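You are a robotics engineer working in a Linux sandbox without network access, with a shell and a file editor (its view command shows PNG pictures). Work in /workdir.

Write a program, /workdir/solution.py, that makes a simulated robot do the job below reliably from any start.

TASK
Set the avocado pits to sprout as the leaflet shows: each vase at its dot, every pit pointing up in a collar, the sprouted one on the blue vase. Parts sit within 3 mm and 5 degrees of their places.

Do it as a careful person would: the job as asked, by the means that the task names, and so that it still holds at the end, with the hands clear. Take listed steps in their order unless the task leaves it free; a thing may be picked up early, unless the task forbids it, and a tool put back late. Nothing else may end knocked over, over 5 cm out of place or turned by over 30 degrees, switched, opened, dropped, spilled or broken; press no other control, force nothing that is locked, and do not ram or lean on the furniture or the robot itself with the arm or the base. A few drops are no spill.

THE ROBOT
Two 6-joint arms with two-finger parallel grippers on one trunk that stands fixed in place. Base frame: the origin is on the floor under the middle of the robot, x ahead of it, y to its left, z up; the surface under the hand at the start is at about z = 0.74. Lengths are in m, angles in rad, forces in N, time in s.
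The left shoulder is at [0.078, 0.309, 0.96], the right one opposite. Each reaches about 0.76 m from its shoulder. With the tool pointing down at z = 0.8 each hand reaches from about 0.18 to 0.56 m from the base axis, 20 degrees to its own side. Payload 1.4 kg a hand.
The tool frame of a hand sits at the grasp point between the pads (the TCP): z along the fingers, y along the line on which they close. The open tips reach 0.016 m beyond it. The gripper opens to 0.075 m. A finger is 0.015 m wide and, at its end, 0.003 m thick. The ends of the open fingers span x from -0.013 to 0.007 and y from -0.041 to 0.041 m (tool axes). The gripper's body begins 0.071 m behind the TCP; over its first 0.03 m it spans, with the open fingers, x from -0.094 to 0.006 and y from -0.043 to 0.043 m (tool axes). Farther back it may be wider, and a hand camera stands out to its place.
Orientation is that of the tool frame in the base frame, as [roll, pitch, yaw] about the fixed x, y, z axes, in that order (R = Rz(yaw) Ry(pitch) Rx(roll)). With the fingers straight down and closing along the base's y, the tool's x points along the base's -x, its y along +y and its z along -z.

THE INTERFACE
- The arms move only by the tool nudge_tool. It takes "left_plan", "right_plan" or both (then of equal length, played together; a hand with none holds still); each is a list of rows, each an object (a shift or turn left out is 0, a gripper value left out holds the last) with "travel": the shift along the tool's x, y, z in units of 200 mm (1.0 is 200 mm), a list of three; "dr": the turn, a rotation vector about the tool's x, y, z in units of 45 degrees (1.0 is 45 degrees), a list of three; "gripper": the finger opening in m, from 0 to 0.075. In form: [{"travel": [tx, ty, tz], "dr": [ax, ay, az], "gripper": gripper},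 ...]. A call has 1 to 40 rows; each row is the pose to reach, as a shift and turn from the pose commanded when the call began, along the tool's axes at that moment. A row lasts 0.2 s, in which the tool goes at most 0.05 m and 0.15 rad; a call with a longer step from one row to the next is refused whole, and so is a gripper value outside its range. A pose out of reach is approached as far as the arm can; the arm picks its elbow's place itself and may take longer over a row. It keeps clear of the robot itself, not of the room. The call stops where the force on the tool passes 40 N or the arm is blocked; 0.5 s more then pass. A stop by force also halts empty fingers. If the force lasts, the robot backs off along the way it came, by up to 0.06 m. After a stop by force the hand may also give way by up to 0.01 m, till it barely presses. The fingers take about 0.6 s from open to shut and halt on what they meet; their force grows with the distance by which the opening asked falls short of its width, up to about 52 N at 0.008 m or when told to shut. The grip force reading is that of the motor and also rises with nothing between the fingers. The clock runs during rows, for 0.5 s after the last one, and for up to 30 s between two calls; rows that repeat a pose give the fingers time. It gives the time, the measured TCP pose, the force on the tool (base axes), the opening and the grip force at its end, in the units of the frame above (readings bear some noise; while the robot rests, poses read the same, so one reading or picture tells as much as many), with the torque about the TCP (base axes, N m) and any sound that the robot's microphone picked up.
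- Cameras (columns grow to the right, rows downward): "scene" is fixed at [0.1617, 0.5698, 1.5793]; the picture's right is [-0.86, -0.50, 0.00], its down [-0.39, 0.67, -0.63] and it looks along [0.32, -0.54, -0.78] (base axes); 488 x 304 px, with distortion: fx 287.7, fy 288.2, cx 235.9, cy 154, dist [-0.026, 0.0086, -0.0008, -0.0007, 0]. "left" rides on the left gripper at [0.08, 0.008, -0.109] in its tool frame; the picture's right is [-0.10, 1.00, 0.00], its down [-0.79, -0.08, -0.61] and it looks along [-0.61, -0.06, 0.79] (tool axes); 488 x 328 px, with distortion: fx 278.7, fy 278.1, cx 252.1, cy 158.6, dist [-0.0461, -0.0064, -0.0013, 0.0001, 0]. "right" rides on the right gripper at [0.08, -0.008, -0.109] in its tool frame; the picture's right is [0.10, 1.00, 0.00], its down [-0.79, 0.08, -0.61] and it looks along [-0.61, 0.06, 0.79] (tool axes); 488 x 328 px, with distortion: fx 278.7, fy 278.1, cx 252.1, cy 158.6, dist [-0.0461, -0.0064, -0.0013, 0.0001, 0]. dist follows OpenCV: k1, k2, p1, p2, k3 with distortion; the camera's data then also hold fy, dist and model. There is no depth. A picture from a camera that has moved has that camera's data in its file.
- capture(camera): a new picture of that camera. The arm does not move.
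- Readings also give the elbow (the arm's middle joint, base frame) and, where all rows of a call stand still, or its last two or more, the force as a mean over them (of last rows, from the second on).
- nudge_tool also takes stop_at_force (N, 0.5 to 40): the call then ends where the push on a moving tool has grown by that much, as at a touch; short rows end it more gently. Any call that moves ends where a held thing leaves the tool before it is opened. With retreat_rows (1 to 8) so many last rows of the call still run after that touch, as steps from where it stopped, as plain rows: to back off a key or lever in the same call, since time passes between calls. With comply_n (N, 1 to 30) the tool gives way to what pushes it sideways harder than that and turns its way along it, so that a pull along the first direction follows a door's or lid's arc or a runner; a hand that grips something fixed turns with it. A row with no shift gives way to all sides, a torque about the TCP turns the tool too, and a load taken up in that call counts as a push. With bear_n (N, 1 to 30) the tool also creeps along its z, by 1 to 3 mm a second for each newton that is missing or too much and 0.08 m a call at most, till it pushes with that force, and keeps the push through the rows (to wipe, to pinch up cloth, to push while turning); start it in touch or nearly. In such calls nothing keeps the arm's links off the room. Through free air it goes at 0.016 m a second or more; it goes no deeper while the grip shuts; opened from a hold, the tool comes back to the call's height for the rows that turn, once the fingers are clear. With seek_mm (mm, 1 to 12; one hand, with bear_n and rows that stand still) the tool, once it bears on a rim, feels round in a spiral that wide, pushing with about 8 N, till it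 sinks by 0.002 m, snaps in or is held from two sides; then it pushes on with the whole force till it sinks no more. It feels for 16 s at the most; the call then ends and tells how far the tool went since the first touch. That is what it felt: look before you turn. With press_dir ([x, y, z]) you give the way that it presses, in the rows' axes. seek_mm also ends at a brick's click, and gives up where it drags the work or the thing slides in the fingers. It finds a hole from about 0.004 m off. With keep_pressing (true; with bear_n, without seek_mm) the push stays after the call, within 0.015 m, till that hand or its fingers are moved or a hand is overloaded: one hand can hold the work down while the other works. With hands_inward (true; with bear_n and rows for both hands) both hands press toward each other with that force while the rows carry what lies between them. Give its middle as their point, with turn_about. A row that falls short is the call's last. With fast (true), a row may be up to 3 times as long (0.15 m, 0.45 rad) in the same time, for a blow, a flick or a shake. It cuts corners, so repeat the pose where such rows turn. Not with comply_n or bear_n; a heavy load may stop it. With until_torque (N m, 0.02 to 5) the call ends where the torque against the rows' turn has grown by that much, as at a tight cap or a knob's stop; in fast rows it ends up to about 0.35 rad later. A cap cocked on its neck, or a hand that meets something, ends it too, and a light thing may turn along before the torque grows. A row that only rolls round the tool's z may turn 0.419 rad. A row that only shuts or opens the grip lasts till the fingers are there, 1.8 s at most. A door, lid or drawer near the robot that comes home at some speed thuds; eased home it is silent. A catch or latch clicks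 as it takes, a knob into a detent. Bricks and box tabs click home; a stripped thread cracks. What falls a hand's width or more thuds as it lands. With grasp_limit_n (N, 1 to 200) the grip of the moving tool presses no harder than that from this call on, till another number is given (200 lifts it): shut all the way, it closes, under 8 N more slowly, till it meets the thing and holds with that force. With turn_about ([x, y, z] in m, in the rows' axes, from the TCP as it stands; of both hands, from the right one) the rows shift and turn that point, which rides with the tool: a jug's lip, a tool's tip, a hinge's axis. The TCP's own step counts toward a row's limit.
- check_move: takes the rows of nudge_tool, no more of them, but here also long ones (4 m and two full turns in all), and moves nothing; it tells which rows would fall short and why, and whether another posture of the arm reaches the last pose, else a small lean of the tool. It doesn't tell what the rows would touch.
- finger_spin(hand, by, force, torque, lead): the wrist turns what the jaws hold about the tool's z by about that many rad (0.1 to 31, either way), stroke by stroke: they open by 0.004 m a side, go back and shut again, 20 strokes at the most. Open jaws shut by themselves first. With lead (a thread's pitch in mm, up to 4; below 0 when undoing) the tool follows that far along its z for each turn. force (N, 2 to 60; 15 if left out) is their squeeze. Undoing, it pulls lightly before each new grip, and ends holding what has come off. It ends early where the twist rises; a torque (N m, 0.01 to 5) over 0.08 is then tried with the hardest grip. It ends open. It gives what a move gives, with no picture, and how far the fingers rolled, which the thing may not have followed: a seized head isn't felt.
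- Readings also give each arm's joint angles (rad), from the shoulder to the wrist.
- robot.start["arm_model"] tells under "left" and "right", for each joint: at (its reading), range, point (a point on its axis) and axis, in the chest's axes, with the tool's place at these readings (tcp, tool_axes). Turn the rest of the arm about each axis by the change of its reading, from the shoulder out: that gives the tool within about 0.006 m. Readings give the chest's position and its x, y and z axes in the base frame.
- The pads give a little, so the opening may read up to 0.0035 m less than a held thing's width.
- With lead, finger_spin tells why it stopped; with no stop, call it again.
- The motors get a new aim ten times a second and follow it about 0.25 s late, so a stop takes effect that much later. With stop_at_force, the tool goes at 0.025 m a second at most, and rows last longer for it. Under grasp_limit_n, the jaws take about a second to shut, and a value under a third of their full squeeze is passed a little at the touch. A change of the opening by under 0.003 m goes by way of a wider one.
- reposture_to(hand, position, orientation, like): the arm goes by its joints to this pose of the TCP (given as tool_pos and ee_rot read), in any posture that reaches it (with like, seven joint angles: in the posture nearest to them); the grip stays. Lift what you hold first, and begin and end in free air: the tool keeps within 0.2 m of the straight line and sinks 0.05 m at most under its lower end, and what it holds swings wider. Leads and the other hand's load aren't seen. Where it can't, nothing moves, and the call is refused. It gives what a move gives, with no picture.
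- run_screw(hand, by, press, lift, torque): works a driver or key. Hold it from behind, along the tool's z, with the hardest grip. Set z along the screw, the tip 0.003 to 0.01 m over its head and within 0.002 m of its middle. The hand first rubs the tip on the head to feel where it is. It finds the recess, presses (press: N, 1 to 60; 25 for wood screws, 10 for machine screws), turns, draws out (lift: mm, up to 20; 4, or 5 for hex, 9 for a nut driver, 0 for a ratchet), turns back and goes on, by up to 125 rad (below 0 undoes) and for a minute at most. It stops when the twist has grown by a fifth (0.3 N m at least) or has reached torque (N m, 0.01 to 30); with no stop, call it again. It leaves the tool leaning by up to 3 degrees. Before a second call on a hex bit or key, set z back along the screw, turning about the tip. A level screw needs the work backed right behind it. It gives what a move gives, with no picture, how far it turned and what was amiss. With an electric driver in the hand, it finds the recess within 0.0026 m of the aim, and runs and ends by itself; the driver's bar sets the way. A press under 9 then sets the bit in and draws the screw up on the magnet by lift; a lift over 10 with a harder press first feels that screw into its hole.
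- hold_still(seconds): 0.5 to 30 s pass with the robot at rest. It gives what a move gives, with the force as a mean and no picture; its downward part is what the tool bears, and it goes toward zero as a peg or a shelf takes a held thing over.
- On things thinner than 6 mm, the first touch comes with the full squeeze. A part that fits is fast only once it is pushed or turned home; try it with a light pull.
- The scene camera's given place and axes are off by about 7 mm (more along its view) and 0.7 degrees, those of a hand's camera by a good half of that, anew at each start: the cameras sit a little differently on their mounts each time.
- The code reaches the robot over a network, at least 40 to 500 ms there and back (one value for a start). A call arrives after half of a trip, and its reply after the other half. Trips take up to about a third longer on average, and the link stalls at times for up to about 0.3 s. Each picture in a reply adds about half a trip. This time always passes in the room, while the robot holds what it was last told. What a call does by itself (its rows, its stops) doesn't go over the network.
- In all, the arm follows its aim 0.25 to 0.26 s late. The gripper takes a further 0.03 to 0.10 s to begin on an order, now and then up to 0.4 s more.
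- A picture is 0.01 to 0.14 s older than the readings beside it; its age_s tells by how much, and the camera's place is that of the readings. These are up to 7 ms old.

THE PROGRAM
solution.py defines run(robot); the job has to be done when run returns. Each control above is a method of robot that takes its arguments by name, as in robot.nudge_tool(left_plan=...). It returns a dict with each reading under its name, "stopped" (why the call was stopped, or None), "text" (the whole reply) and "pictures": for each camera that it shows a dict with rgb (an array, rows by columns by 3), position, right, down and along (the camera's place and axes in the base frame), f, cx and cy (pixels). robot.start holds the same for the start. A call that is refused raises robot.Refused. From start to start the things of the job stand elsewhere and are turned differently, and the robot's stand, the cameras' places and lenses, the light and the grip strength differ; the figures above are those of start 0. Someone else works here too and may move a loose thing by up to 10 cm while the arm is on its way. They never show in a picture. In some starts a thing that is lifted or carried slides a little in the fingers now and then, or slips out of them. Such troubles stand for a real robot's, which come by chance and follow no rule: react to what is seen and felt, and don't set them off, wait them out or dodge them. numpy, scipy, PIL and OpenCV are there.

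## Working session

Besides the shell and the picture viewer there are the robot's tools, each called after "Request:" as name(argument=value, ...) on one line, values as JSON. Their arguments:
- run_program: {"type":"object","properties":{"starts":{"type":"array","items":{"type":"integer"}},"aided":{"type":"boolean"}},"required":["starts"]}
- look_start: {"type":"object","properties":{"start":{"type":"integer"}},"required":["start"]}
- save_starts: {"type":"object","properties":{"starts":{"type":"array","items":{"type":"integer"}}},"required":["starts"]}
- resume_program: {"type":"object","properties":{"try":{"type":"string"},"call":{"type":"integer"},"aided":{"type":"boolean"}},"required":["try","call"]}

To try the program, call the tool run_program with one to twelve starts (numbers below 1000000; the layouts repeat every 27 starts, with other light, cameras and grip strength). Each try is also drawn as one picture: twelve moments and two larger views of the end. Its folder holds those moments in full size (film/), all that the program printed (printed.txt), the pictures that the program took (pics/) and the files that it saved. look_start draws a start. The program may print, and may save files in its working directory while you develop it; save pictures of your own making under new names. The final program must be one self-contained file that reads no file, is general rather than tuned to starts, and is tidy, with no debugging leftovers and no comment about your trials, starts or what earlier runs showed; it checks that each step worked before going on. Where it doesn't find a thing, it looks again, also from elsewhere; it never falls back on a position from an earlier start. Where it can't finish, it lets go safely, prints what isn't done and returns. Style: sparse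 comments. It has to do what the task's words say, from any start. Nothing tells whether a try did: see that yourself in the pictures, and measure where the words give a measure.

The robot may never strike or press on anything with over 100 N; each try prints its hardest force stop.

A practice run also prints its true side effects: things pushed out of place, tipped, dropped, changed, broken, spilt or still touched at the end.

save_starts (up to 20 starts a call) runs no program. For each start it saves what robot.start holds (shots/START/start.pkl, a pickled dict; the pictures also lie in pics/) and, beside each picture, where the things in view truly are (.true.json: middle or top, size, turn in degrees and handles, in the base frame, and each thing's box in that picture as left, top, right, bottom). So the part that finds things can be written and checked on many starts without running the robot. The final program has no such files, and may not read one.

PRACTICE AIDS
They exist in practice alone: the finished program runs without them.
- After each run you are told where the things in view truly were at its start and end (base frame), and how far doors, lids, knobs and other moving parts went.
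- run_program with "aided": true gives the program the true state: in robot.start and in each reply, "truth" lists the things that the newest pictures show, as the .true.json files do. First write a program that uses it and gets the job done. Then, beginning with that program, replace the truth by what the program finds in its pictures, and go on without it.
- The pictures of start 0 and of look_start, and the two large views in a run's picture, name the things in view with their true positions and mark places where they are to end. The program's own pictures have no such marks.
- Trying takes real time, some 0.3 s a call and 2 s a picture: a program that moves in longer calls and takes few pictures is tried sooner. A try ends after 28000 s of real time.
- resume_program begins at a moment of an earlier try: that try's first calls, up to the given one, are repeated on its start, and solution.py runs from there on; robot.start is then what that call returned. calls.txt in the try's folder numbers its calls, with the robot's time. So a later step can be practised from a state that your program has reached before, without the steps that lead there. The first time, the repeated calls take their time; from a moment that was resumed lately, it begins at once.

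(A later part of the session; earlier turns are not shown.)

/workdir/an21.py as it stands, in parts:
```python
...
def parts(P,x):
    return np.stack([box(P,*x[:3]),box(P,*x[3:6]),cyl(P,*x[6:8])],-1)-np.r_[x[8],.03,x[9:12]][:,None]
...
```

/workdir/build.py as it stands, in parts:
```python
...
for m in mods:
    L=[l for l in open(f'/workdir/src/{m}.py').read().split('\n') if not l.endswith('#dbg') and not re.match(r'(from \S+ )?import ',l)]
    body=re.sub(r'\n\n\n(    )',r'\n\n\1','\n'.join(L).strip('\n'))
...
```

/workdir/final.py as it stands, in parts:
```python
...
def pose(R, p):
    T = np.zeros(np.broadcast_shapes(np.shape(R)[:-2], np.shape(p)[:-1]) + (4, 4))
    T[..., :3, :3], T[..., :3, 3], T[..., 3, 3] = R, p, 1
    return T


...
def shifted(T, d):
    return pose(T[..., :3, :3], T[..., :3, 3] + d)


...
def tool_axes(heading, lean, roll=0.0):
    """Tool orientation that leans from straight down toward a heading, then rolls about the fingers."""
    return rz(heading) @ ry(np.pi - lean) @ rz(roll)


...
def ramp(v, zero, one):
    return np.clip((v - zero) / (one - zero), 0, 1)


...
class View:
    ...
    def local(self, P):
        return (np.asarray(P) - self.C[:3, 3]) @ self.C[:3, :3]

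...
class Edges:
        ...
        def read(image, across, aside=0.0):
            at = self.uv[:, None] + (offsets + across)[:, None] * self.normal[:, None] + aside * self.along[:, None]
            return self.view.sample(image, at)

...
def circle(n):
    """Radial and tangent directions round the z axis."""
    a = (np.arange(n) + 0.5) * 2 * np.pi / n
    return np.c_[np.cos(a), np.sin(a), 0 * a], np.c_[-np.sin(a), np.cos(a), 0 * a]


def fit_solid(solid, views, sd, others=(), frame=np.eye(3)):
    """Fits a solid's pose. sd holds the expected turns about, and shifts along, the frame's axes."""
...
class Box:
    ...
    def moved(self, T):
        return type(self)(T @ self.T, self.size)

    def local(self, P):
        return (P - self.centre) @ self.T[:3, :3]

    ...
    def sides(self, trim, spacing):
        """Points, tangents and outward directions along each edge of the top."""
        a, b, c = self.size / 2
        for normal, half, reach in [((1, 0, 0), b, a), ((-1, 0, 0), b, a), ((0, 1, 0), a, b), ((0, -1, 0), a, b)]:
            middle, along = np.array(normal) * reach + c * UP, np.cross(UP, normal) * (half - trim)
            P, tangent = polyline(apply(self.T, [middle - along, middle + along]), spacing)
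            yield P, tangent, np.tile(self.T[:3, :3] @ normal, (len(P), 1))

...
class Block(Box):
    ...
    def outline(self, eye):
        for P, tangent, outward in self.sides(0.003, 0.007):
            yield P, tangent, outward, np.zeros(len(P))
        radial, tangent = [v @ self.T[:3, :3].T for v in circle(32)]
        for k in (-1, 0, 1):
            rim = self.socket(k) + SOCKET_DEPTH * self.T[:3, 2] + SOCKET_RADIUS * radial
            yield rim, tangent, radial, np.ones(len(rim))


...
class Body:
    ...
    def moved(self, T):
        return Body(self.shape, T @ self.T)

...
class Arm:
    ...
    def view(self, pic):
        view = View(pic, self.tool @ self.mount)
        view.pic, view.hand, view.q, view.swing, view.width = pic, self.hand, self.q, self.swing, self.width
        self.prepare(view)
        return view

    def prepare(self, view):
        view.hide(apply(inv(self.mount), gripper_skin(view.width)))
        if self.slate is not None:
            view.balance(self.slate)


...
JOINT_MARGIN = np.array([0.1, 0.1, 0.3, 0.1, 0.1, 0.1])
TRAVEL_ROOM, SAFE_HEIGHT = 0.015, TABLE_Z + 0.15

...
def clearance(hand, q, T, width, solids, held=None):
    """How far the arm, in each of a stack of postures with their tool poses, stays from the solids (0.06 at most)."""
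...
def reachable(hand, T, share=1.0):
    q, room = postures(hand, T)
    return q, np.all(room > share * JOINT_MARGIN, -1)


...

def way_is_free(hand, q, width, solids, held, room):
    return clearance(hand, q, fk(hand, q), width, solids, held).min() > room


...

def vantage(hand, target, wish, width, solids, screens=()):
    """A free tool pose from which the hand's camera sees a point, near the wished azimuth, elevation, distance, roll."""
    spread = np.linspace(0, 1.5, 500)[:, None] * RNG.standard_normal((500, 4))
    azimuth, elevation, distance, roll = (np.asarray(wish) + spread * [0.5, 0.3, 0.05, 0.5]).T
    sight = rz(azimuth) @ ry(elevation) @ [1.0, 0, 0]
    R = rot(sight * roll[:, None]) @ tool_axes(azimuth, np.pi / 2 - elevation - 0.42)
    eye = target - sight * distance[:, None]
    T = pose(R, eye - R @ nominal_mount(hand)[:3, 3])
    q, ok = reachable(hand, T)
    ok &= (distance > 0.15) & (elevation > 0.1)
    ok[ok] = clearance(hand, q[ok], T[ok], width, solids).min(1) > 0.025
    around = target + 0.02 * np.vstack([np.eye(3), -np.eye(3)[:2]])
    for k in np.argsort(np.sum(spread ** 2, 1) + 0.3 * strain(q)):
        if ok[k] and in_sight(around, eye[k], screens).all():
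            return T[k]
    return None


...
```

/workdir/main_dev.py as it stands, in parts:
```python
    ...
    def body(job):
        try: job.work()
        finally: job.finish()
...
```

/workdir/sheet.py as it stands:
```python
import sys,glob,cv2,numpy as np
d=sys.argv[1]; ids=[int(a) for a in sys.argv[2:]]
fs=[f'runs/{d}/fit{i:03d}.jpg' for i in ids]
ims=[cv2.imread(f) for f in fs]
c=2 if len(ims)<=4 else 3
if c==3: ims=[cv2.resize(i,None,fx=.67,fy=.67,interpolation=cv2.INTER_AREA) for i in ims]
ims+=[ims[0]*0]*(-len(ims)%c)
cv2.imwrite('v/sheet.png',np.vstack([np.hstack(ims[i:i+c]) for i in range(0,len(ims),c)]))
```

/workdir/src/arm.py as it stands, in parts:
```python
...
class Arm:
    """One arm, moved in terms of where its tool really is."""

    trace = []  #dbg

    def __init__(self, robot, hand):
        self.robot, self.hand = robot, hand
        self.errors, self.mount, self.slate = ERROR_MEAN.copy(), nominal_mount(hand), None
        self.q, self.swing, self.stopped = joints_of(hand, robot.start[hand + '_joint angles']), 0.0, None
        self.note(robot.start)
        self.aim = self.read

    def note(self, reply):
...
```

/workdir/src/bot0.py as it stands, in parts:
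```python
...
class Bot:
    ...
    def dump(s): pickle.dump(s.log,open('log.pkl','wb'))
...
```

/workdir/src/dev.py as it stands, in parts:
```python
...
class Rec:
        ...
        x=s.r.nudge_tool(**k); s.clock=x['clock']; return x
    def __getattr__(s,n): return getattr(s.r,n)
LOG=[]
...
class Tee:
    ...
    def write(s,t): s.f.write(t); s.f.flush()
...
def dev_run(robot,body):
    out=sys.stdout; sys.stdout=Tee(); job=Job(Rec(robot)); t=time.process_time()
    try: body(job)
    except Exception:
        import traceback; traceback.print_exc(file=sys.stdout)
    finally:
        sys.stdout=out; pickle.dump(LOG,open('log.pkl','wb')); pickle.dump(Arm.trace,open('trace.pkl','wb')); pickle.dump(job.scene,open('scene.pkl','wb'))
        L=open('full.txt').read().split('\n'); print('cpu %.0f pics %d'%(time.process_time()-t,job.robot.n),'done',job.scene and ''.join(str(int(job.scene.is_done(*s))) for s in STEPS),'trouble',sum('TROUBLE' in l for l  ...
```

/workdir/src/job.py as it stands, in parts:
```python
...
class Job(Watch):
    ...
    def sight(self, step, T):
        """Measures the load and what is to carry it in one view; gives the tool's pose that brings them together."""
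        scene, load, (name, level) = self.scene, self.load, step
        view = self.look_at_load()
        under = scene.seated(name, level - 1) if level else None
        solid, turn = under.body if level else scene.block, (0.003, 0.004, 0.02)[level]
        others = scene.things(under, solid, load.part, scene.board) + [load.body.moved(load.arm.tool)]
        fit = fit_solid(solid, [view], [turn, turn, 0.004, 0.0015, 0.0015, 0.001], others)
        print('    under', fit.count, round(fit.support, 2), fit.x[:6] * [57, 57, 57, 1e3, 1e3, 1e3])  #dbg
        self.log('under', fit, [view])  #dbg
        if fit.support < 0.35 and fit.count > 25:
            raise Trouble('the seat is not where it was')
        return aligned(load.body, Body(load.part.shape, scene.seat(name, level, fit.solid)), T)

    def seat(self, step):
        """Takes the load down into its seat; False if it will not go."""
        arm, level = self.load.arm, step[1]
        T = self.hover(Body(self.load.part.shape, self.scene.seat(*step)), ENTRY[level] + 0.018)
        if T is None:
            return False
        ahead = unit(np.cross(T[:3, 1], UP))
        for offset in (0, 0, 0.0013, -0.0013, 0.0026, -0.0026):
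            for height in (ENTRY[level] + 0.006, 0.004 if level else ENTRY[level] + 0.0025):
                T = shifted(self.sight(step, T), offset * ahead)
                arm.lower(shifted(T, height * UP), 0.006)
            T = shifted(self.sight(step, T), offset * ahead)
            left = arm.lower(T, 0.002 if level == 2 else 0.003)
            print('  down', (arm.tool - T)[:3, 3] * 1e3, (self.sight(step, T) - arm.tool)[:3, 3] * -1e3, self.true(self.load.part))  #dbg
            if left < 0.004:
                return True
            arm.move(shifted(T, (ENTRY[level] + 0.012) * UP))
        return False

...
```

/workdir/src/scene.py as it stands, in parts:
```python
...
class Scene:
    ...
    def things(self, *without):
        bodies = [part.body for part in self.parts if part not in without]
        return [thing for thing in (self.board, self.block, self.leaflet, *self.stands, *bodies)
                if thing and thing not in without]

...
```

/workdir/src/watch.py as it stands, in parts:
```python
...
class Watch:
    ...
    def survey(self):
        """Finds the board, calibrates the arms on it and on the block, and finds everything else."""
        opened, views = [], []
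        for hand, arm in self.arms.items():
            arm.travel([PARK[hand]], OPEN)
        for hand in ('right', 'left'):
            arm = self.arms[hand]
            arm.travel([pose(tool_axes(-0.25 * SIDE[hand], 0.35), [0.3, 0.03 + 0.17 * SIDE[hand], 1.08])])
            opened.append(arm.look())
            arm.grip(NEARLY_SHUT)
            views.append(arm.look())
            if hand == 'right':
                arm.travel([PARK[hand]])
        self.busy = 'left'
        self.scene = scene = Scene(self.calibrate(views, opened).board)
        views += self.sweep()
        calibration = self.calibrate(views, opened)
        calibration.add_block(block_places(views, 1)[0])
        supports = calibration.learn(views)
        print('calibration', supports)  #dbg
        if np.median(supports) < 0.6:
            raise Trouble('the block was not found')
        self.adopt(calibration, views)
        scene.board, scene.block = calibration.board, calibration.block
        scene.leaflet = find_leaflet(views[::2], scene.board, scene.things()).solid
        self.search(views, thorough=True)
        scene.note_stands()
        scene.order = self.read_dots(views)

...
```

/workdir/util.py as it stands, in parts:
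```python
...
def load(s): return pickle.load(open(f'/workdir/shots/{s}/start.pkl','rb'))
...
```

View /workdir/runs/018_start24/film.png

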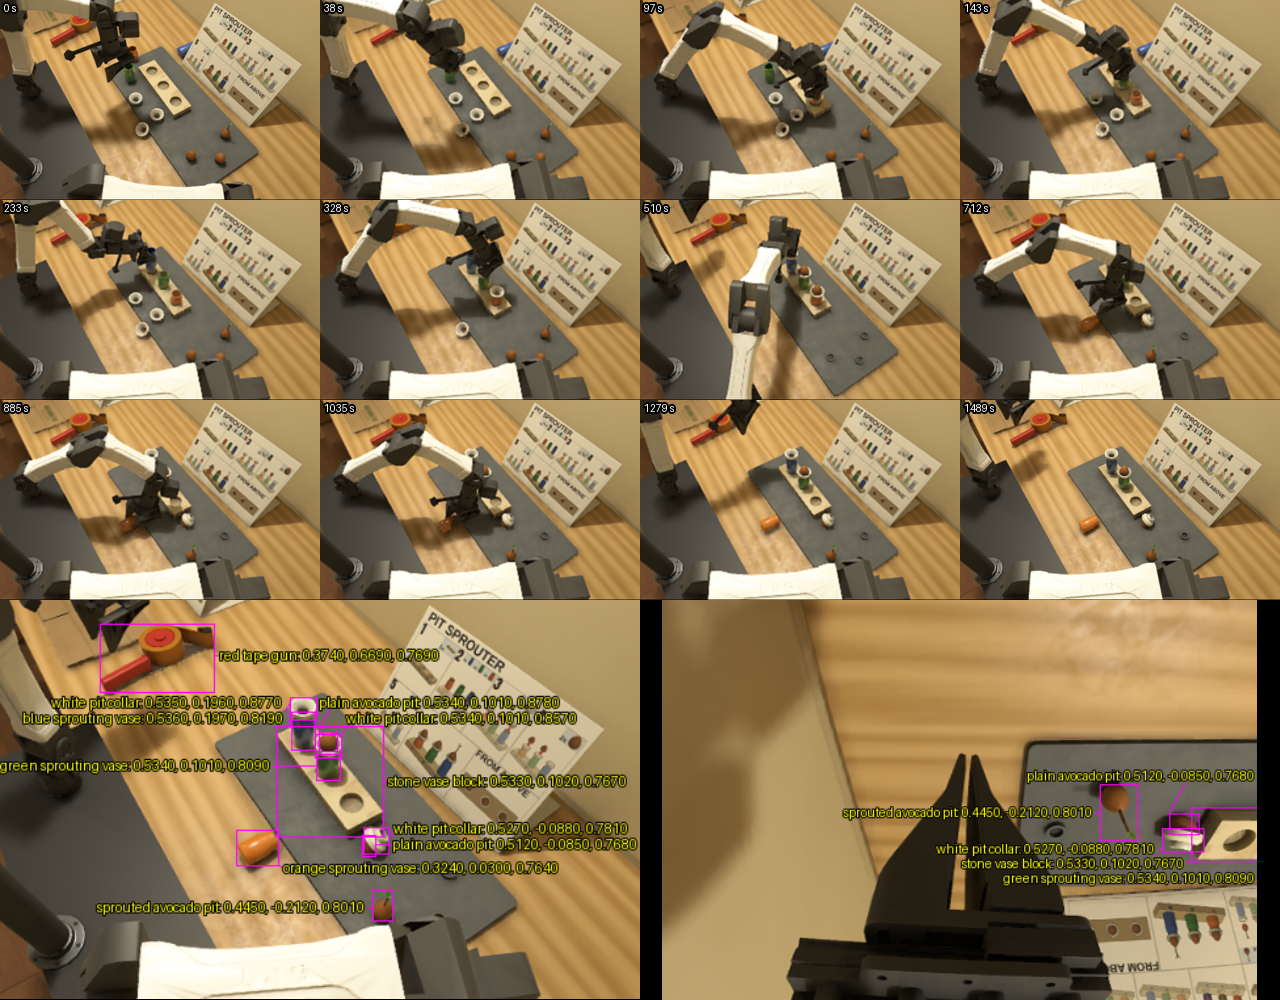

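```bash
cd /workdir; grep -n "" runs/018_start24/full.txt | sed -n '/blue., 2) sprout/,/(.orange., 0) orange left cost 2.0/p' | cut -c1-210 | head -70; python sheet.py 018_start24 114 115 116 117 118 119; sed -n '1,400p' runs/018_start24/calls.txt | awk 'NR>355 && NR<400' | cut -c1-120
```

```text
278: ('blue', 2) sprout right cost 2.3 h 0.019 lean 60 direct t 483
279:    track sprout [(63, 0.82, 0.73, 1.1), (65, 0.82, 0.72, 0.6)] [ 0.98 -4.59 -3.72]
280:[113]    track sprout [(82, 0.95, 0.51, 0.8), (82, 0.94, 0.5, 0.6)] [ 0.06  1.2  -0.93]
281:[114]    at [ 0.09 -0.22  0.2 ] [-1.1 -0.2 -0.6]
282:    shut 0.0337 [-1.42  0.17 -0.73]
283:    in hand [(78, 0.88, [0.3, -0.0, -0.5, -1.6, 0.7, -1.1]), (80, 0.9, [0.3, 1.1, -0.5, -1.6, 0.7, -1.2])] 0.0337
284:[115]    in hand [(78, 0.94, [0.1, 0.0, -0.2, -1.6, 0.7, -1.0]), (80, 0.94, [0.2, 1.0, -0.3, -1.7, 0.7, -1.1])] 0.0335
285:[116]    under 180 0.15 [ 0.08 -0.37  0.   -0.22  0.52  0.49]
286:[117]  TROUBLE the seat is not where it was
287:    in hand [(78, 0.91, [0.2, -0.0, -0.4, -1.7, 0.7, -0.8]), (78, 0.92, [0.2, 0.6, -0.5, -1.8, 0.7, -0.8])] 0.0335
288:[118]      lower [-0.33 -0.49 21.13] [ 0.   0.  -0.9] lag -0.7
289:      lower [-1.26  0.5  16.03] [-0.9  1.6  0.4] lag -0.5
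290:      lower [ 0.92 -0.18 12.33] [-0.2  0.5  0.8] lag 0.3
291:      lower [0.07 0.31 6.39] [-1.   0.2  1. ] lag -0.7
292:      lower [0.41 0.49 1.82] [ 0.6  0.4 -1.3] lag -0.3
293:      lower [-0.26  0.39  0.25] [0.2 0.1 1.5] lag -0.1
294:    track sprout [(63, 0.84, 0.74, 1.8), (64, 0.78, 0.67, 0.3)] [-0.13 -4.48 -1.56]
295:[119]    track orange [(94, 0.17, 0.51, 1.6)] [ 1.66 -2.35 -1.36]
296:[120]    track green [(106, 0.61, 0.82, 1.0)] [ 1.92 -2.2   0.14]
297:[123]    track blue [(149, 0.66, 0.54, 1.3)] [ 0.47 -0.75  0.27]
298:[126]    track collar [(195, 0.79, 0.55, 0.4)] [ 0.41  0.06 -0.13]
299:[129]    track collar [(245, 0.7, 0.59, 0.8)] [-0.68 -1.92 -0.23]
300:[132]    track collar [(186, 0.12, 0.07, 1.6)] [4.66 1.01 5.7 ]
301:[135]    track pit [(136, 0.12, 0.0, 0.4)] [1.54 3.19 5.39]
302:[138]    track pit [(118, 0.79, 0.79, 1.7)] [ 0.27 -0.22  0.53]
303:[141]    track sprout [(126, 0.84, 0.79, 2.8), (126, 0.83, 0.77, 0.7)] [0.12 3.62 3.66]
304:[144]   ? orange [0.53 0.01 0.78] (0.62, 0.42, 0.62, 70, False)
305:   ? collar [ 0.54 -0.07  0.75] (0.61, 0.64, 0.61, 134, False)
306:   ? collar [0.83 0.2  0.74] (0.52, 0.66, 0.52, 30, False)
307:   ? collar [0.74 0.21 0.74] (0.27, 0.89, 0.27, 30, False)
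308:   ? collar [0.7  0.44 0.74] (0.16, 0.0, 0.0, 0, False)
309:   ? collar [0.65 0.2  0.75] (0.41, 0.38, 0.2, 147, False)
310:   ? collar [0.59 0.24 0.75] (0.31, 0.31, 0.31, 36, True)
311:   ? collar [0.51 0.15 0.78] (0.36, 0.2, 0.26, 146, True)
312:   ? collar [0.54 0.24 0.78] (0.35, 0.27, 0.34, 35, True)
313:   ? pit [ 0.51 -0.08  0.75] (0.45, 0.83, 0.45, 104, False)
314:   ? pit [0.66 0.06 0.75] (0.17, 0.0, 0.0, 1, False)
315:   ? pit [0.65 0.23 0.75] (0.14, 0.0, 0.0, 1, False)
316:   confirm orange [0.53 0.   0.8 ] 0.62 [(0.65, 0.54, 0.65, 72)]
317:[147]   confirm collar [ 0.54 -0.08  0.78] 0.61 [(0.72, 0.7, 0.72, 132)]
318:[148]   search ['pit'] [ 0.79 -0.44  0.76]
319:   ? pit [ 0.51 -0.07  0.75] (0.61, 0.87, 0.61, 97, False)
320:   ? pit [0.66 0.06 0.75] (0.15, 0.01, 0.0, 2, False)
321:   ? pit [0.66 0.2  0.75] (0.09, 0.0, 0.0, 0, False)
322:   leaf 0.0
323:   confirm pit [ 0.52 -0.08  0.77] 0.61 [(0.53, 0.88, 0.53, 99), (0.59, 0.88, 0.59, 113)]
324:[149]    track orange [(217, 0.59, 0.4, 72.1)] [ 2.39  1.05 -2.39]
325:[150]  check False [-24.38 -48.79  17.58] [11.1  16.89 25.2 ] [('orange', [0.524, -0.006, 0.803], 71), ('white', [0.527, -0.088, 0.781], 132)]
326:
327: ('orange', 0) orange left cost 4.3 h 0.037 lean 15 direct t 640
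328:    track orange [(100, 0.68, 0.73, 74.1)] [-2.49 -0.76  3.12]
329:[152]    track orange [(127, 0.77, 0.73, 72.6)] [-0.06  0.26 -0.31]
330:[153]    at [-0.48  0.24  0.43] [ 1.4 -1.5 -0.2]
331:    shut 0.0455 [ 0.19 -1.1   1.35]
332:    in hand [(107, 0.69, [-0.0, 0.1, 0.0, -0.1, -0.1, 0.2]), (106, 0.71, [-0.0, -1.3, 0.0, -1.0, -0.0, 1.0])] 0.0455
333:[154]    in hand [(110, 0.74, [0.0, -0.1, 0.0, 0.2, 0.0, 0.1]), (108, 0.71, [0.0, 0.4, -0.1, -0.2, 0.1, 0.4])] 0.0455
334:[155]    under 74 0.91 [ 0.05 -0.08 -0.03 -0.86  0.18 -1.52]
335:[156]      lower [-0.07  0.21  2.6 ] [-0.8  0.4 -0.6] lag -5.0
336:      lower [ 0.25 -2.07  1.01] [-0.4  0.3 -0.5] lag -3.9
337:      lower [ 0.32  0.78 -1.07] [ 0.6 -2.  -1.6] lag -5.1
338:    in hand [(109, 0.73, [0.0, -0.1, 0.0, 0.2, 0.0, 0.0]), (108, 0.7, [0.1, 1.2, -0.1, -0.8, 0.1, 0.9])] 0.0455
339:[157]    under 68 0.77 [-0.09 -0.15  0.01 -0.55 -0.33 -1.3 ]
340:[158]      lower [-0.75 -0.28 -1.43] [-0.3 -0.6 -0.9] lag -6.1
341:    in hand [(107, 0.8, [0.0, 0.3, -0.0, -0.2, 0.1, 0.4]), (108, 0.82, [0.1, 0.4, -0.1, -0.7, 0.1, 0.8])] 0.0455
342:[159]    under 63 0.68 [-0.04 -0.16 -0.01 -0.92 -0.69 -1.61]
343:[160]      lower [ 1.12 -1.02 18.8 ] [ 0.4 -0.1  0.1] lag -4.7
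344:      lower [-0.68 -0.3  15.7 ] [-0.3  0.2  0.1] lag -4.6
345:      lower [-0.19  0.48 13.44] [-0.2  0.  -0.2] lag -3.9
346:      lower [-0.36  0.61  8.78] [-0.3  0.7  0. ] lag -4.5
347:      lower [0.37 0.33 7.69] [0.  0.2 0.3] lag -3.5
356 598.5 s capture
357 602.7 s nudge_tool
358 602.8 s capture
359 607.1 s nudge_tool
360 607.3 s capture
361 610.3 s nudge_tool
362 610.4 s capture
363 616.5 s nudge_tool
364 620.8 s nudge_tool
365 620.9 s capture
366 632.6 s nudge_tool
367 632.8 s capture
368 639.6 s nudge_tool
369 639.7 s capture
370 647.4 s nudge_tool
371 654.3 s nudge_tool
372 654.4 s capture
373 658.2 s nudge_tool
374 658.3 s capture
375 659.5 s nudge_tool
376 660.6 s nudge_tool
377 661.6 s nudge_tool
378 662.7 s nudge_tool
379 664.7 s nudge_tool
380 666.8 s nudge_tool
381 666.9 s capture
382 673.6 s nudge_tool
383 673.7 s capture
384 675.1 s nudge_tool
385 676.1 s nudge_tool
386 677.2 s nudge_tool
387 677.3 s capture
388 678.6 s nudge_tool
389 678.8 s capture
390 680.0 s nudge_tool
391 681.1 s nudge_tool
392 682.1 s nudge_tool
393 683.2 s nudge_tool
394 684.2 s nudge_tool
395 685.3 s nudge_tool
396 686.4 s nudge_tool
397 687.4 s nudge_tool
398 687.6 s capture
399 689.0 s nudge_tool
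```

View /workdir/v/sheet.png

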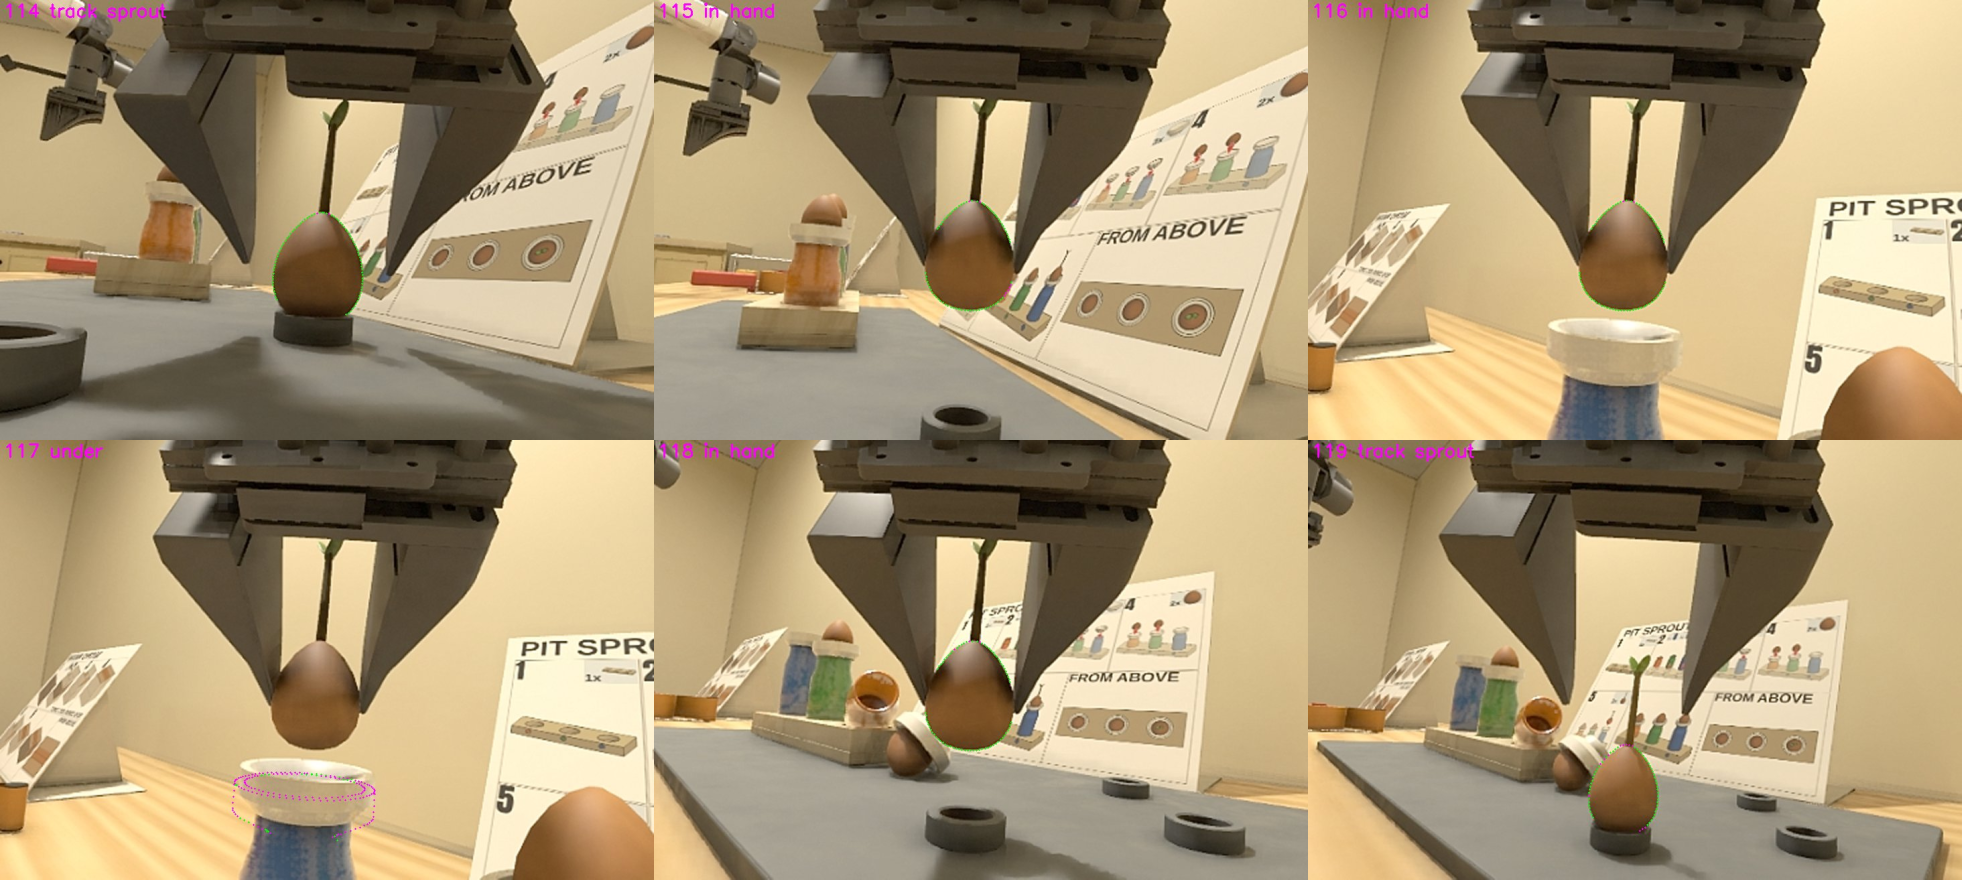

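```bash
cd /workdir; sed -n '347,400p' runs/018_start24/full.txt | grep -v "track" | cut -c1-170 | head -30; grep -B3 "202. " runs/018_start24/full.txt | cut -c1-170;  python sheet.py 018_start24 156 160 162 202
```

```text
      lower [0.37 0.33 7.69] [0.  0.2 0.3] lag -3.5
      lower [ 0.3  -0.56  4.66] [ 1.3  0.1 -0.2] lag -3.8
      lower [-0.65  0.99  1.4 ] [-0.4 -0.2  0.5] lag -3.7
      lower [0.1  0.04 0.24] [-4.1  3.9  3.5] lag -3.4
    in hand [(54, 0.75, [0.0, 0.2, -0.0, -0.0, 0.1, 0.3]), (52, 0.92, [0.0, 0.4, -0.1, -2.3, 0.1, 2.2])] 0.0455
[161]    under 62 0.27 [ 0.01 -0.04  0.    0.52 -0.   -1.92]
[162]  TROUBLE the seat is not where it was
    in hand [(105, 0.56, [-0.1, -0.2, 0.2, 0.0, -0.1, -0.1]), (108, 0.77, [0.1, 0.1, -0.2, 3.4, 0.1, -2.9])] 0.0455
[163]      lower [-0.05  0.41 24.49] [-2.   0.9 -0.1] lag -1.4
      lower [ 0.02  0.42 19.47] [-1.7  1.1 -0.6] lag -1.5
      lower [ 0.07 -1.17 14.73] [-2.5  1.5 -0.2] lag -1.2
      lower [-0.41 -0.31 10.  ] [ 0.2  0.4 -0.7] lag -0.9
      lower [0.48 0.71 6.36] [ 0.7 -0.5  1.7] lag 0.5
      lower [-3.   -0.78  5.21] [ 3.5 -0.5  5.2] lag 3.9
      lower [-3.53 -0.44  3.88] [1.3 1.1 8.5] lag 8.0
[189]
 ('orange', 0) orange left cost 2.0 h 0.037 lean 24 direct t 753
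[193]    at [-0.32 -0.5  -0.36] [ 0.6 -1.4  0.5]
    shut 0.0464 [ 0.92  0.76 -0.51]
    in hand [(108, 0.81, [-0.0, 0.3, 0.0, -1.4, 0.0, -0.9]), (107, 0.82, [-0.0, 0.5, 0.0, -1.4, 0.0, -0.9])] 0.0464
[194]    in hand [(106, 0.76, [0.0, 0.6, -0.1, -1.5, 0.2, -0.8]), (109, 0.71, [-0.0, 2.0, 0.0, -2.1, 0.1, -0.4])] 0.0464
[195]    under 77 0.86 [-0.01 -0.12 -0.02 -0.67  0.19 -1.27]
[196]      lower [-0.72  0.01  3.13] [-1.   1.7  0.8] lag -4.2
      lower [-0.15 -0.42 -1.05] [-1.6  1.4  0.3] lag -5.4
    in hand [(106, 0.7, [0.0, 0.6, -0.1, -1.5, 0.3, -0.8]), (108, 0.67, [-0.0, 1.6, 0.1, -3.4, -0.0, 0.7])] 0.0464
[197]    under 80 0.82 [-0.06 -0.12 -0.02 -1.11 -0.59 -1.58]
[198]      lower [ 0.59 -0.    0.77] [-1.4  0.4  0.1] lag -4.5
      lower [0.38 0.15 0.02] [ 0.9 -0.7 -0.4] lag -4.0
    in hand [(106, 0.72, [0.1, 0.5, -0.2, -1.4, 0.3, -0.9]), (105, 0.67, [-0.0, 1.7, 0.1, -3.7, -0.1, 0.9])] 0.0464
[199]    under 65 0.75 [-0.02 -0.11 -0.02 -1.01 -0.62 -2.11]
[12]    track green [(220, 0.6, 0.85, 1.7), (221, 0.57, 0.82, 0.1)] [-2.42  0.84  1.09]
[13]    at [ 1.04 -0.46  0.57] [1.3 0.2 0.2]
    shut 0.0462 [-0.72 -0.49  0.51]
    in hand [(203, 0.6, [-0.2, -1.2, 0.1, -0.4, 0.0, 0.2]), (202, 0.64, [0.1, -1.4, -0.0, -0.9, 0.2, 0.7])] 0.0462
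[14]    in hand [(202, 0.57, [-0.1, -1.3, 0.1, -0.3, -0.2, 0.1]), (199, 0.61, [-0.1, 0.2, 0.0, -1.4, 0.0, 0.6])] 0.0462
[15]    under 69 0.88 [ 0.   -0.08  0.   -0.51 -0.24 -0.01]
[16]      lower [-0.92 -0.25  3.77] [-1.5 -0.1 -1.3] lag -2.5
      lower [ 0.27 -0.39  0.25] [ 2.3 -0.8 -1.6] lag -2.0
    in hand [(202, 0.58, [-0.1, -1.1, 0.0, -0.3, -0.2, 0.1]), (196, 0.58, [-0.0, 0.4, 0.0, -1.5, 0.0, 0.8])] 0.0462
[17]    under 86 0.87 [-0.04 -0.12  0.   -0.52 -0.35  0.44]
[18]      lower [ 0.46 -0.28  0.57] [ 0.2 -0.2 -1. ] lag -1.8
      lower [-0.47  1.14 -2.13] [ 0.4 -0.4 -0.8] lag -4.0
    in hand [(202, 0.57, [-0.1, -1.2, 0.1, -0.3, -0.2, 0.1]), (196, 0.57, [-0.1, 0.1, 0.0, -1.5, 0.0, 0.8])] 0.0462
--

 ('orange', 1) collar left cost 0.1 h 0.021 lean 25 direct t 254
    track collar [(138, 0.76, 0.04, 0.2), (140, 0.75, 0.04, 0.0)] [-0.33 -0.97 -0.82]
[49]    track collar [(202, 0.73, 0.0, 0.5), (202, 0.73, 0.0, 0.2)] [ 0.74 -0.02  0.04]
--

 ('green', 1) collar left cost 0.1 h 0.021 lean 25 direct t 294
    track collar [(135, 0.74, 0.02, 0.3), (140, 0.72, 0.02, 0.0)] [ 0.62 -1.21 -0.62]
[61]    track collar [(201, 0.71, 0.0, 0.6), (202, 0.71, 0.0, 0.2)] [ 0.29  0.23 -0.32]
--
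      lower [ 0.26 -0.48  0.1 ] [-1.6  0.7  2.7] lag -2.5
    in hand [(51, 0.71, [0.1, 0.3, -0.1, -1.2, 0.3, -1.0]), (53, 0.94, [-0.0, 1.5, 0.1, -3.9, -0.1, 1.1])] 0.0464
[201]    under 61 0.26 [ 0.04 -0.04  0.01  0.59 -0.01 -1.83]
[202]  TROUBLE the seat is not where it was
```

View /workdir/v/sheet.png

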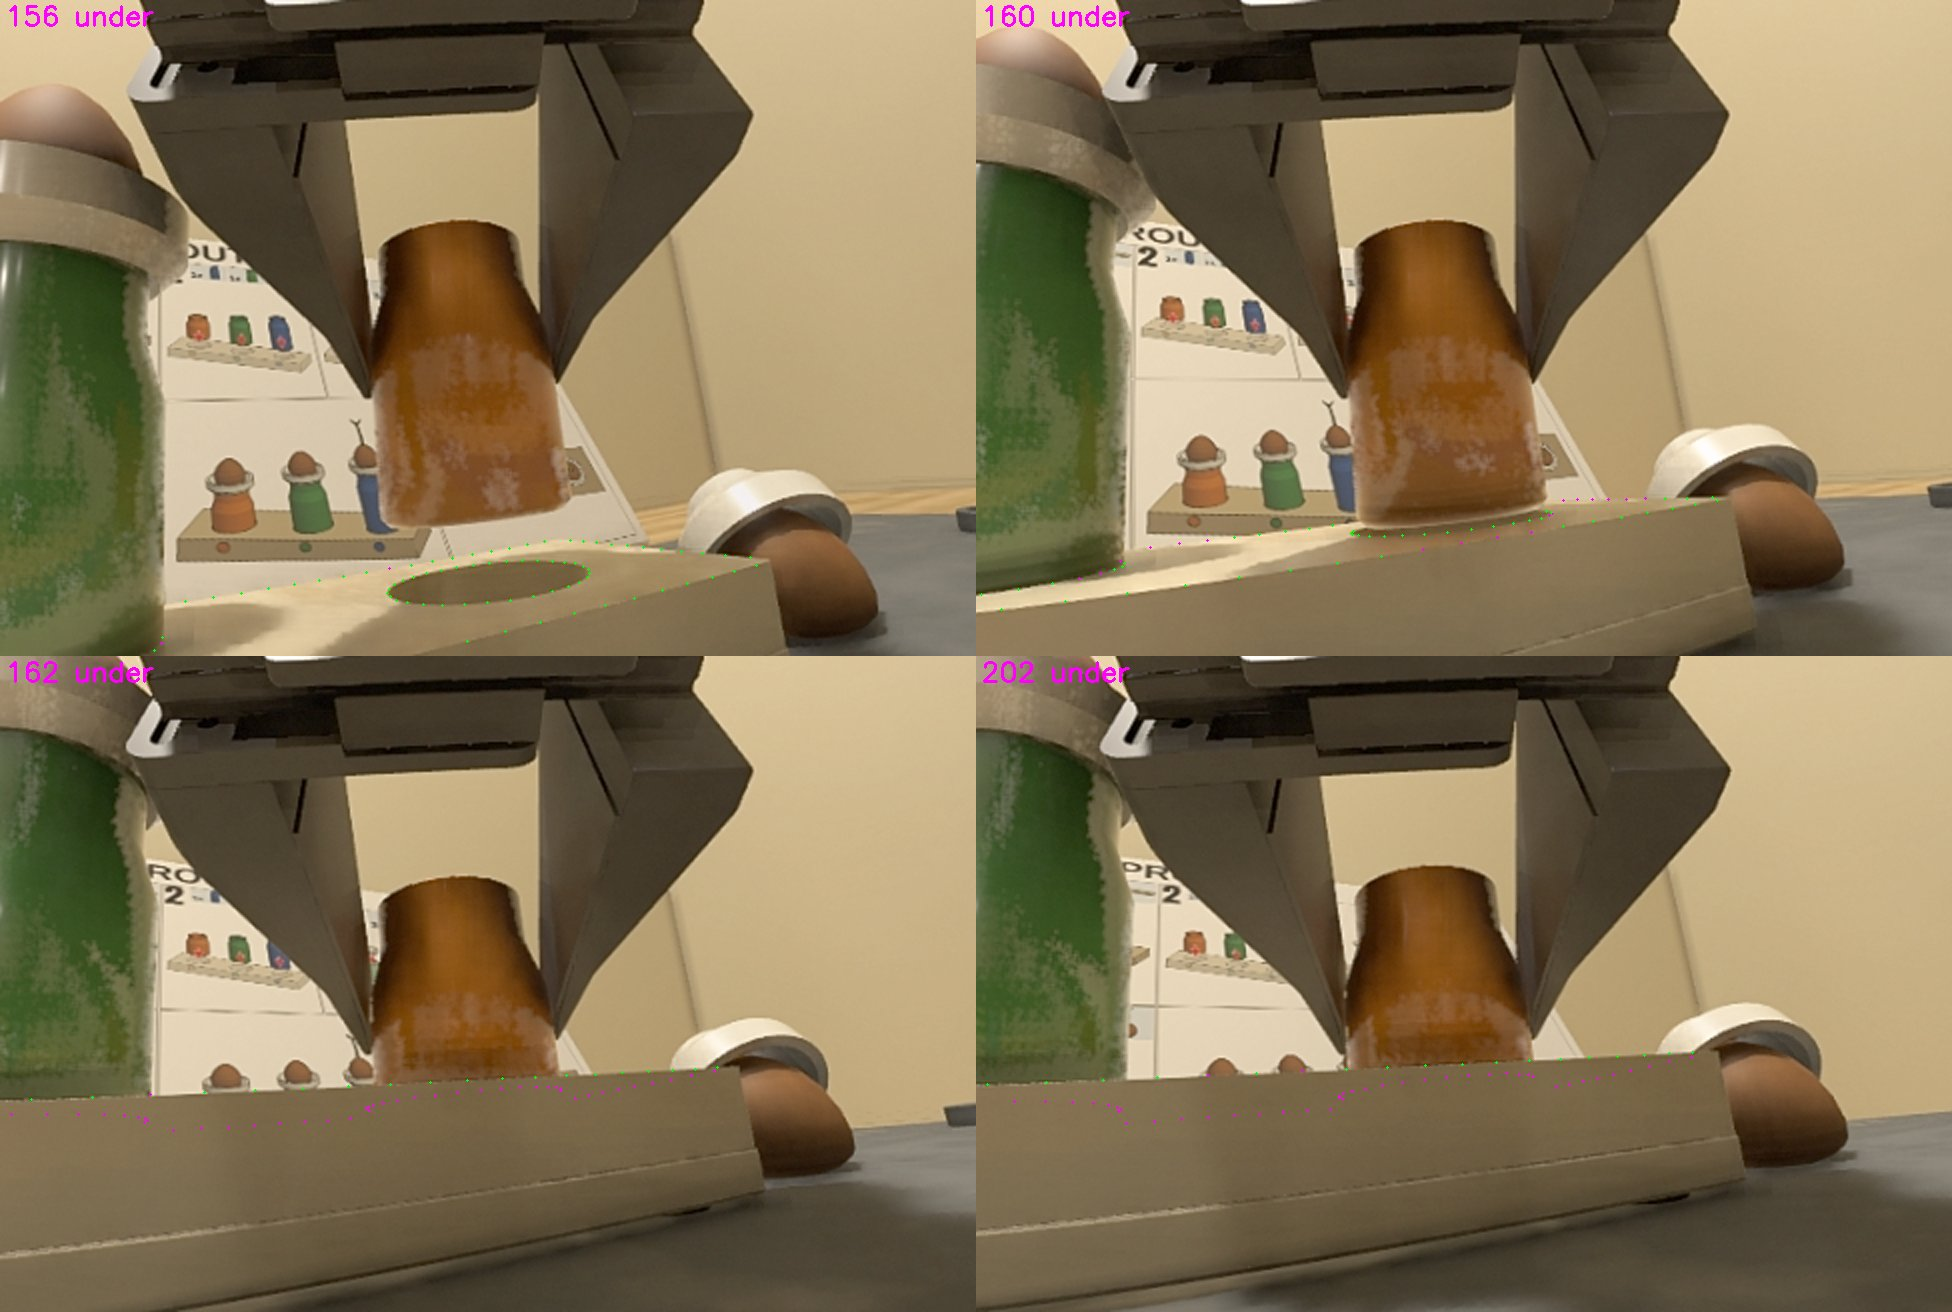

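```bash
cd /workdir; export OMP_NUM_THREADS=1 OPENBLAS_NUM_THREADS=1; cat > ed.py <<'E'
def sub(f,a,b,c=1):
    f='/workdir/src/'+f+'.py'; s=open(f).read(); assert a in s,(f,a); open(f,'w').write(s.replace(a,b,c))
def cut(f,a,b,new=''):
    f='/workdir/src/'+f+'.py'; s=open(f).read(); i=s.index(a); j=s.index(b,i) if b else len(s); open(f,'w').write(s[:i]+new+s[j:])
E
python - <<'E'
from ed import *
sub('shapes','''        for P, tangent, outward in self.sides(0.003, 0.007):
            yield P, tangent, outward, np.zeros(len(P))
        radial, tangent = [v @ self.T[:3, :3].T for v in circle(32)]
        for k in (-1, 0, 1):
''','''        above = self.local(eye)[2] > self.size[2] / 2 + 0.008
        for P, tangent, outward in self.sides(0.003, 0.007):
            if above or (eye - P[0]) @ outward[0] > 0:
                yield P, tangent, outward, np.zeros(len(P))
        radial, tangent = [v @ self.T[:3, :3].T for v in circle(32)]
        for k in (-1, 0, 1) if above else ():
''')
cut('plan','def way_is_free','def vantage','''def way_is_free(hand, way, width, solids, held, room):
    """Whether the arm keeps this room along the way; at either end and straight over it, the room that it has there."""
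    def has_room(q):
        T = fk(hand, q)
        have, need = clearance(hand, q, T, width, solids, held), np.full((len(q), 1), room)
        for end in (0, -1):
            close = np.linalg.norm(T[:, :2, :] - T[end, :2, :], axis=1) @ [0.1, 0, 0.1, 1] < 0.02
            need = np.where(close[:, None], np.minimum(need, have[end] - 0.002), need)
        return np.all(have > need)

    q = np.vstack([np.linspace(a, b, int(way_length(hand, [a, b]) / 0.012) + 2) for a, b in zip(way[:-1], way[1:])])
    return has_room(np.vstack([q[::4], q[-1]])) and has_room(q)


def way_length(hand, way):
    steps = np.diff(fk(hand, np.array(way))[:, :3, 3], axis=0)
    return np.linalg.norm(steps, axis=1).sum() + 0.05 * np.abs(np.diff(way, axis=0)).sum()


def route(hand, start, goal, width, solids, held=None):
    """Tool poses on a free way to the goal, or None. A load is carried low; an empty hand keeps above the parts."""
    def lifted(T):
        q, ok = reachable(hand, shifted(T, np.array([0, 0.03, 0.06, 0.09, 0.12, 0.16, 0.22])[:, None] * UP), 0.5)
        return [q[0], *q[1:][ok[1:]]]

    def cost(way):
        P = fk(hand, way[1:-1])[:, :3, 3]
        skimming = np.maximum(SAFE_HEIGHT - P[:, 2], 0).sum() * ramp(np.linalg.norm(P[-1] - P[0]), 0.03, 0.1)
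        return way_length(hand, way) + (0 if held else 3 * skimming)

    def direct():
        return [np.array([ups[0], up, down, downs[0]]) for up in ups for down in downs]

    def detours():
        high = pose(tool_axes(RNG.uniform(-0.8, 0.8, 150), RNG.uniform(0, 1, 150)),
                    RNG.uniform([0.28, -0.3, 0.92], [0.55, 0.4, 1.12], (150, 3)))
        q, ok = reachable(hand, high)
        return [np.array([ups[0], RNG.choice(ups), via, RNG.choice(downs), downs[0]]) for via in q[ok]]

    ups, downs = lifted(start), lifted(goal)
    for room, ways in [(0.028, direct), (0.018, direct), (0.02, detours), (0.01, direct), (0.01, detours), (0.004, direct)]:
        for way in sorted(ways(), key=cost):
            if way_is_free(hand, way, width, solids, held, room):
                print('    route', room, len(way)) if room < 0.02 or len(way) > 4 else 0  #dbg
                return [fk(hand, b) for a, b in zip(way[:-1], way[1:]) if np.abs(b - a).max() > 1e-6]
    return None


''')
sub('plan',"TRAVEL_ROOM, SAFE_HEIGHT = 0.015, TABLE_Z + 0.15","SAFE_HEIGHT = TABLE_Z + 0.15")
sub('job',"(self.sight(step, T) - arm.tool)[:3, 3] * -1e3, ","")
sub('job','''        fit = fit_solid(solid, [view], [turn, turn, 0.004, 0.0015, 0.0015, 0.001], others)
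        print('    under', fit.count, round(fit.support, 2), fit.x[:6] * [57, 57, 57, 1e3, 1e3, 1e3])  #dbg
''','''        fit = fit_solid(solid, [view], [turn, turn, 0.004, 0.0015, 0.0015, 0.001], others)
        if fit.support < 0.55:
            wide = fit_solid(solid, [view], [turn + 0.006, turn + 0.006, 0.01, 0.004, 0.004, 0.004], others)
            fit = wide if wide.support > fit.support + 0.1 else fit
        print('    under', fit.count, round(fit.support, 2), fit.x[:6] * [57, 57, 57, 1e3, 1e3, 1e3])  #dbg
''')
sub('arm',"    trace = []  #dbg\n","    trace, shots = [], []  #dbg\n")
sub('arm',"        self.prepare(view)\n        return view","        self.shots.append(dict(pic=pic, hand=self.hand, q=self.q, swing=self.swing, width=self.width, truth=self.robot.truth, n=len(self.trace), things=self.robot.things()))  #dbg\n        self.prepare(view)\n        return view")
sub('dev',"    def __getattr__","""    def things(s):
        j=s.job
        return j.scene and [(type(t).__name__,[n for n in SHAPES if SHAPES[n] is getattr(t,'shape',0)],(j.load.body.moved(j.load.arm.tool) if j.load and t is j.load.part.body else t).T) for t in j.scene.things()]
    def __getattr__""")
sub('dev',"job=Job(Rec(robot));","job=Job(Rec(robot)); job.robot.job=job;")
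sub('dev',"pickle.dump(LOG,open('log.pkl','wb'));","pickle.dump((LOG,Arm.shots,getattr(job,'calibration',0)),open('log.pkl','wb'));")
sub('watch',"        scene.board, scene.block = calibration.board, calibration.block\n","        self.calibration, scene.board, scene.block = calibration, calibration.board, calibration.block\n")
E
for s in 0 1; do (python t8.py $s 2>&1 | cut -c1-200 > v/t8_$s.txt &) ; done; sleep 240; cat v/t8_0.txt; echo; cat v/t8_1.txt; df -h . | tail -1; du -sh runs
```

```text
0 b0:bL>90 0.4 | b2:sR>0 0.2 7s
1  3s
2 b2:sL 4.4 3s
    route 0.018 4
    route 0.02 5
3 b0:bL>89 2.2 9s
    route 0.018 4
    route 0.02 5
4  3s
    route 0.018 4
5 b1:cL 3.0 NOROUTE11 4s
    route 0.018 4
6 b0:bL>90 0.5 8s
7 b0:bL>89 1.5 7s
    route 0.01 4
8 b0:bL>90 0.9 8s
9  3s
    route 0.02 5
10  4s
11  3s
12  3s
13  2s
14  3s
    route 0.018 4
15 b0:bL>90 6.8 NOROUTE10 9s
    route 0.02 5
    route 0.018 4
16 b0:bL>90 0.2 7s
17  4s
18  5s
    route 0.02 5
19  3s
20 g0:gL>90 0.2 8s
    route 0.018 4
21 b1:cR 1.8 NOROUTE01 | b2:sR 1.5 NOROUTE01 6s
22 b2:sL 4.6 2s
    route 0.02 5
    route 0.02 5
23  3s
24 FAIL('blue', 0) | [array([0.77, 0.23, 0.76])] 2s
    route 0.02 5
25 g0:gL>89 0.3 8s
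    route 0.018 4
26 b0:bL>90 2.4 7s

0 b0:bL>90 3.3 | b2:sR>0 0.2 7s
1  3s
2 b2:sL 4.4 3s
    route 0.018 4
    route 0.018 4
3 o0:oL>89 0.2 | b0:bL>90 2.3 10s
    route 0.018 4
    route 0.02 5
4  3s
    route 0.02 5
5  3s
    route 0.018 4
6 b0:bL>89 0.4 7s
7 b0:bL>89 1.5 7s
8 b0:bL>90 0.5 8s
9  3s
    route 0.02 5
10  3s
11  3s
12  3s
13  2s
14  3s
    route 0.018 4
15 b0:bL>90 6.8 NOROUTE10 9s
    route 0.02 5
    route 0.018 4
16 b0:bL>90 0.2 7s
17  4s
    route 0.018 4
18  3s
    route 0.02 5
19  3s
20 g0:gL>89 0.3 7s
    route 0.018 4
21 b1:cR 1.8 NOROUTE01 | b2:sR 1.5 NOROUTE01 6s
22 b2:sL 4.6 3s
    route 0.02 5
    route 0.02 5
    route 0.02 5
23  3s
24 FAIL('blue', 0) | [array([0.77, 0.23, 0.76])] 2s
    route 0.02 5
25 g0:gL>89 0.3 7s
    route 0.018 4
    route 0.018 4
26 b0:bL>90 2.2 8s
/dev/vda        252G  3.8G   78G   5% /
1.1G	runs
```

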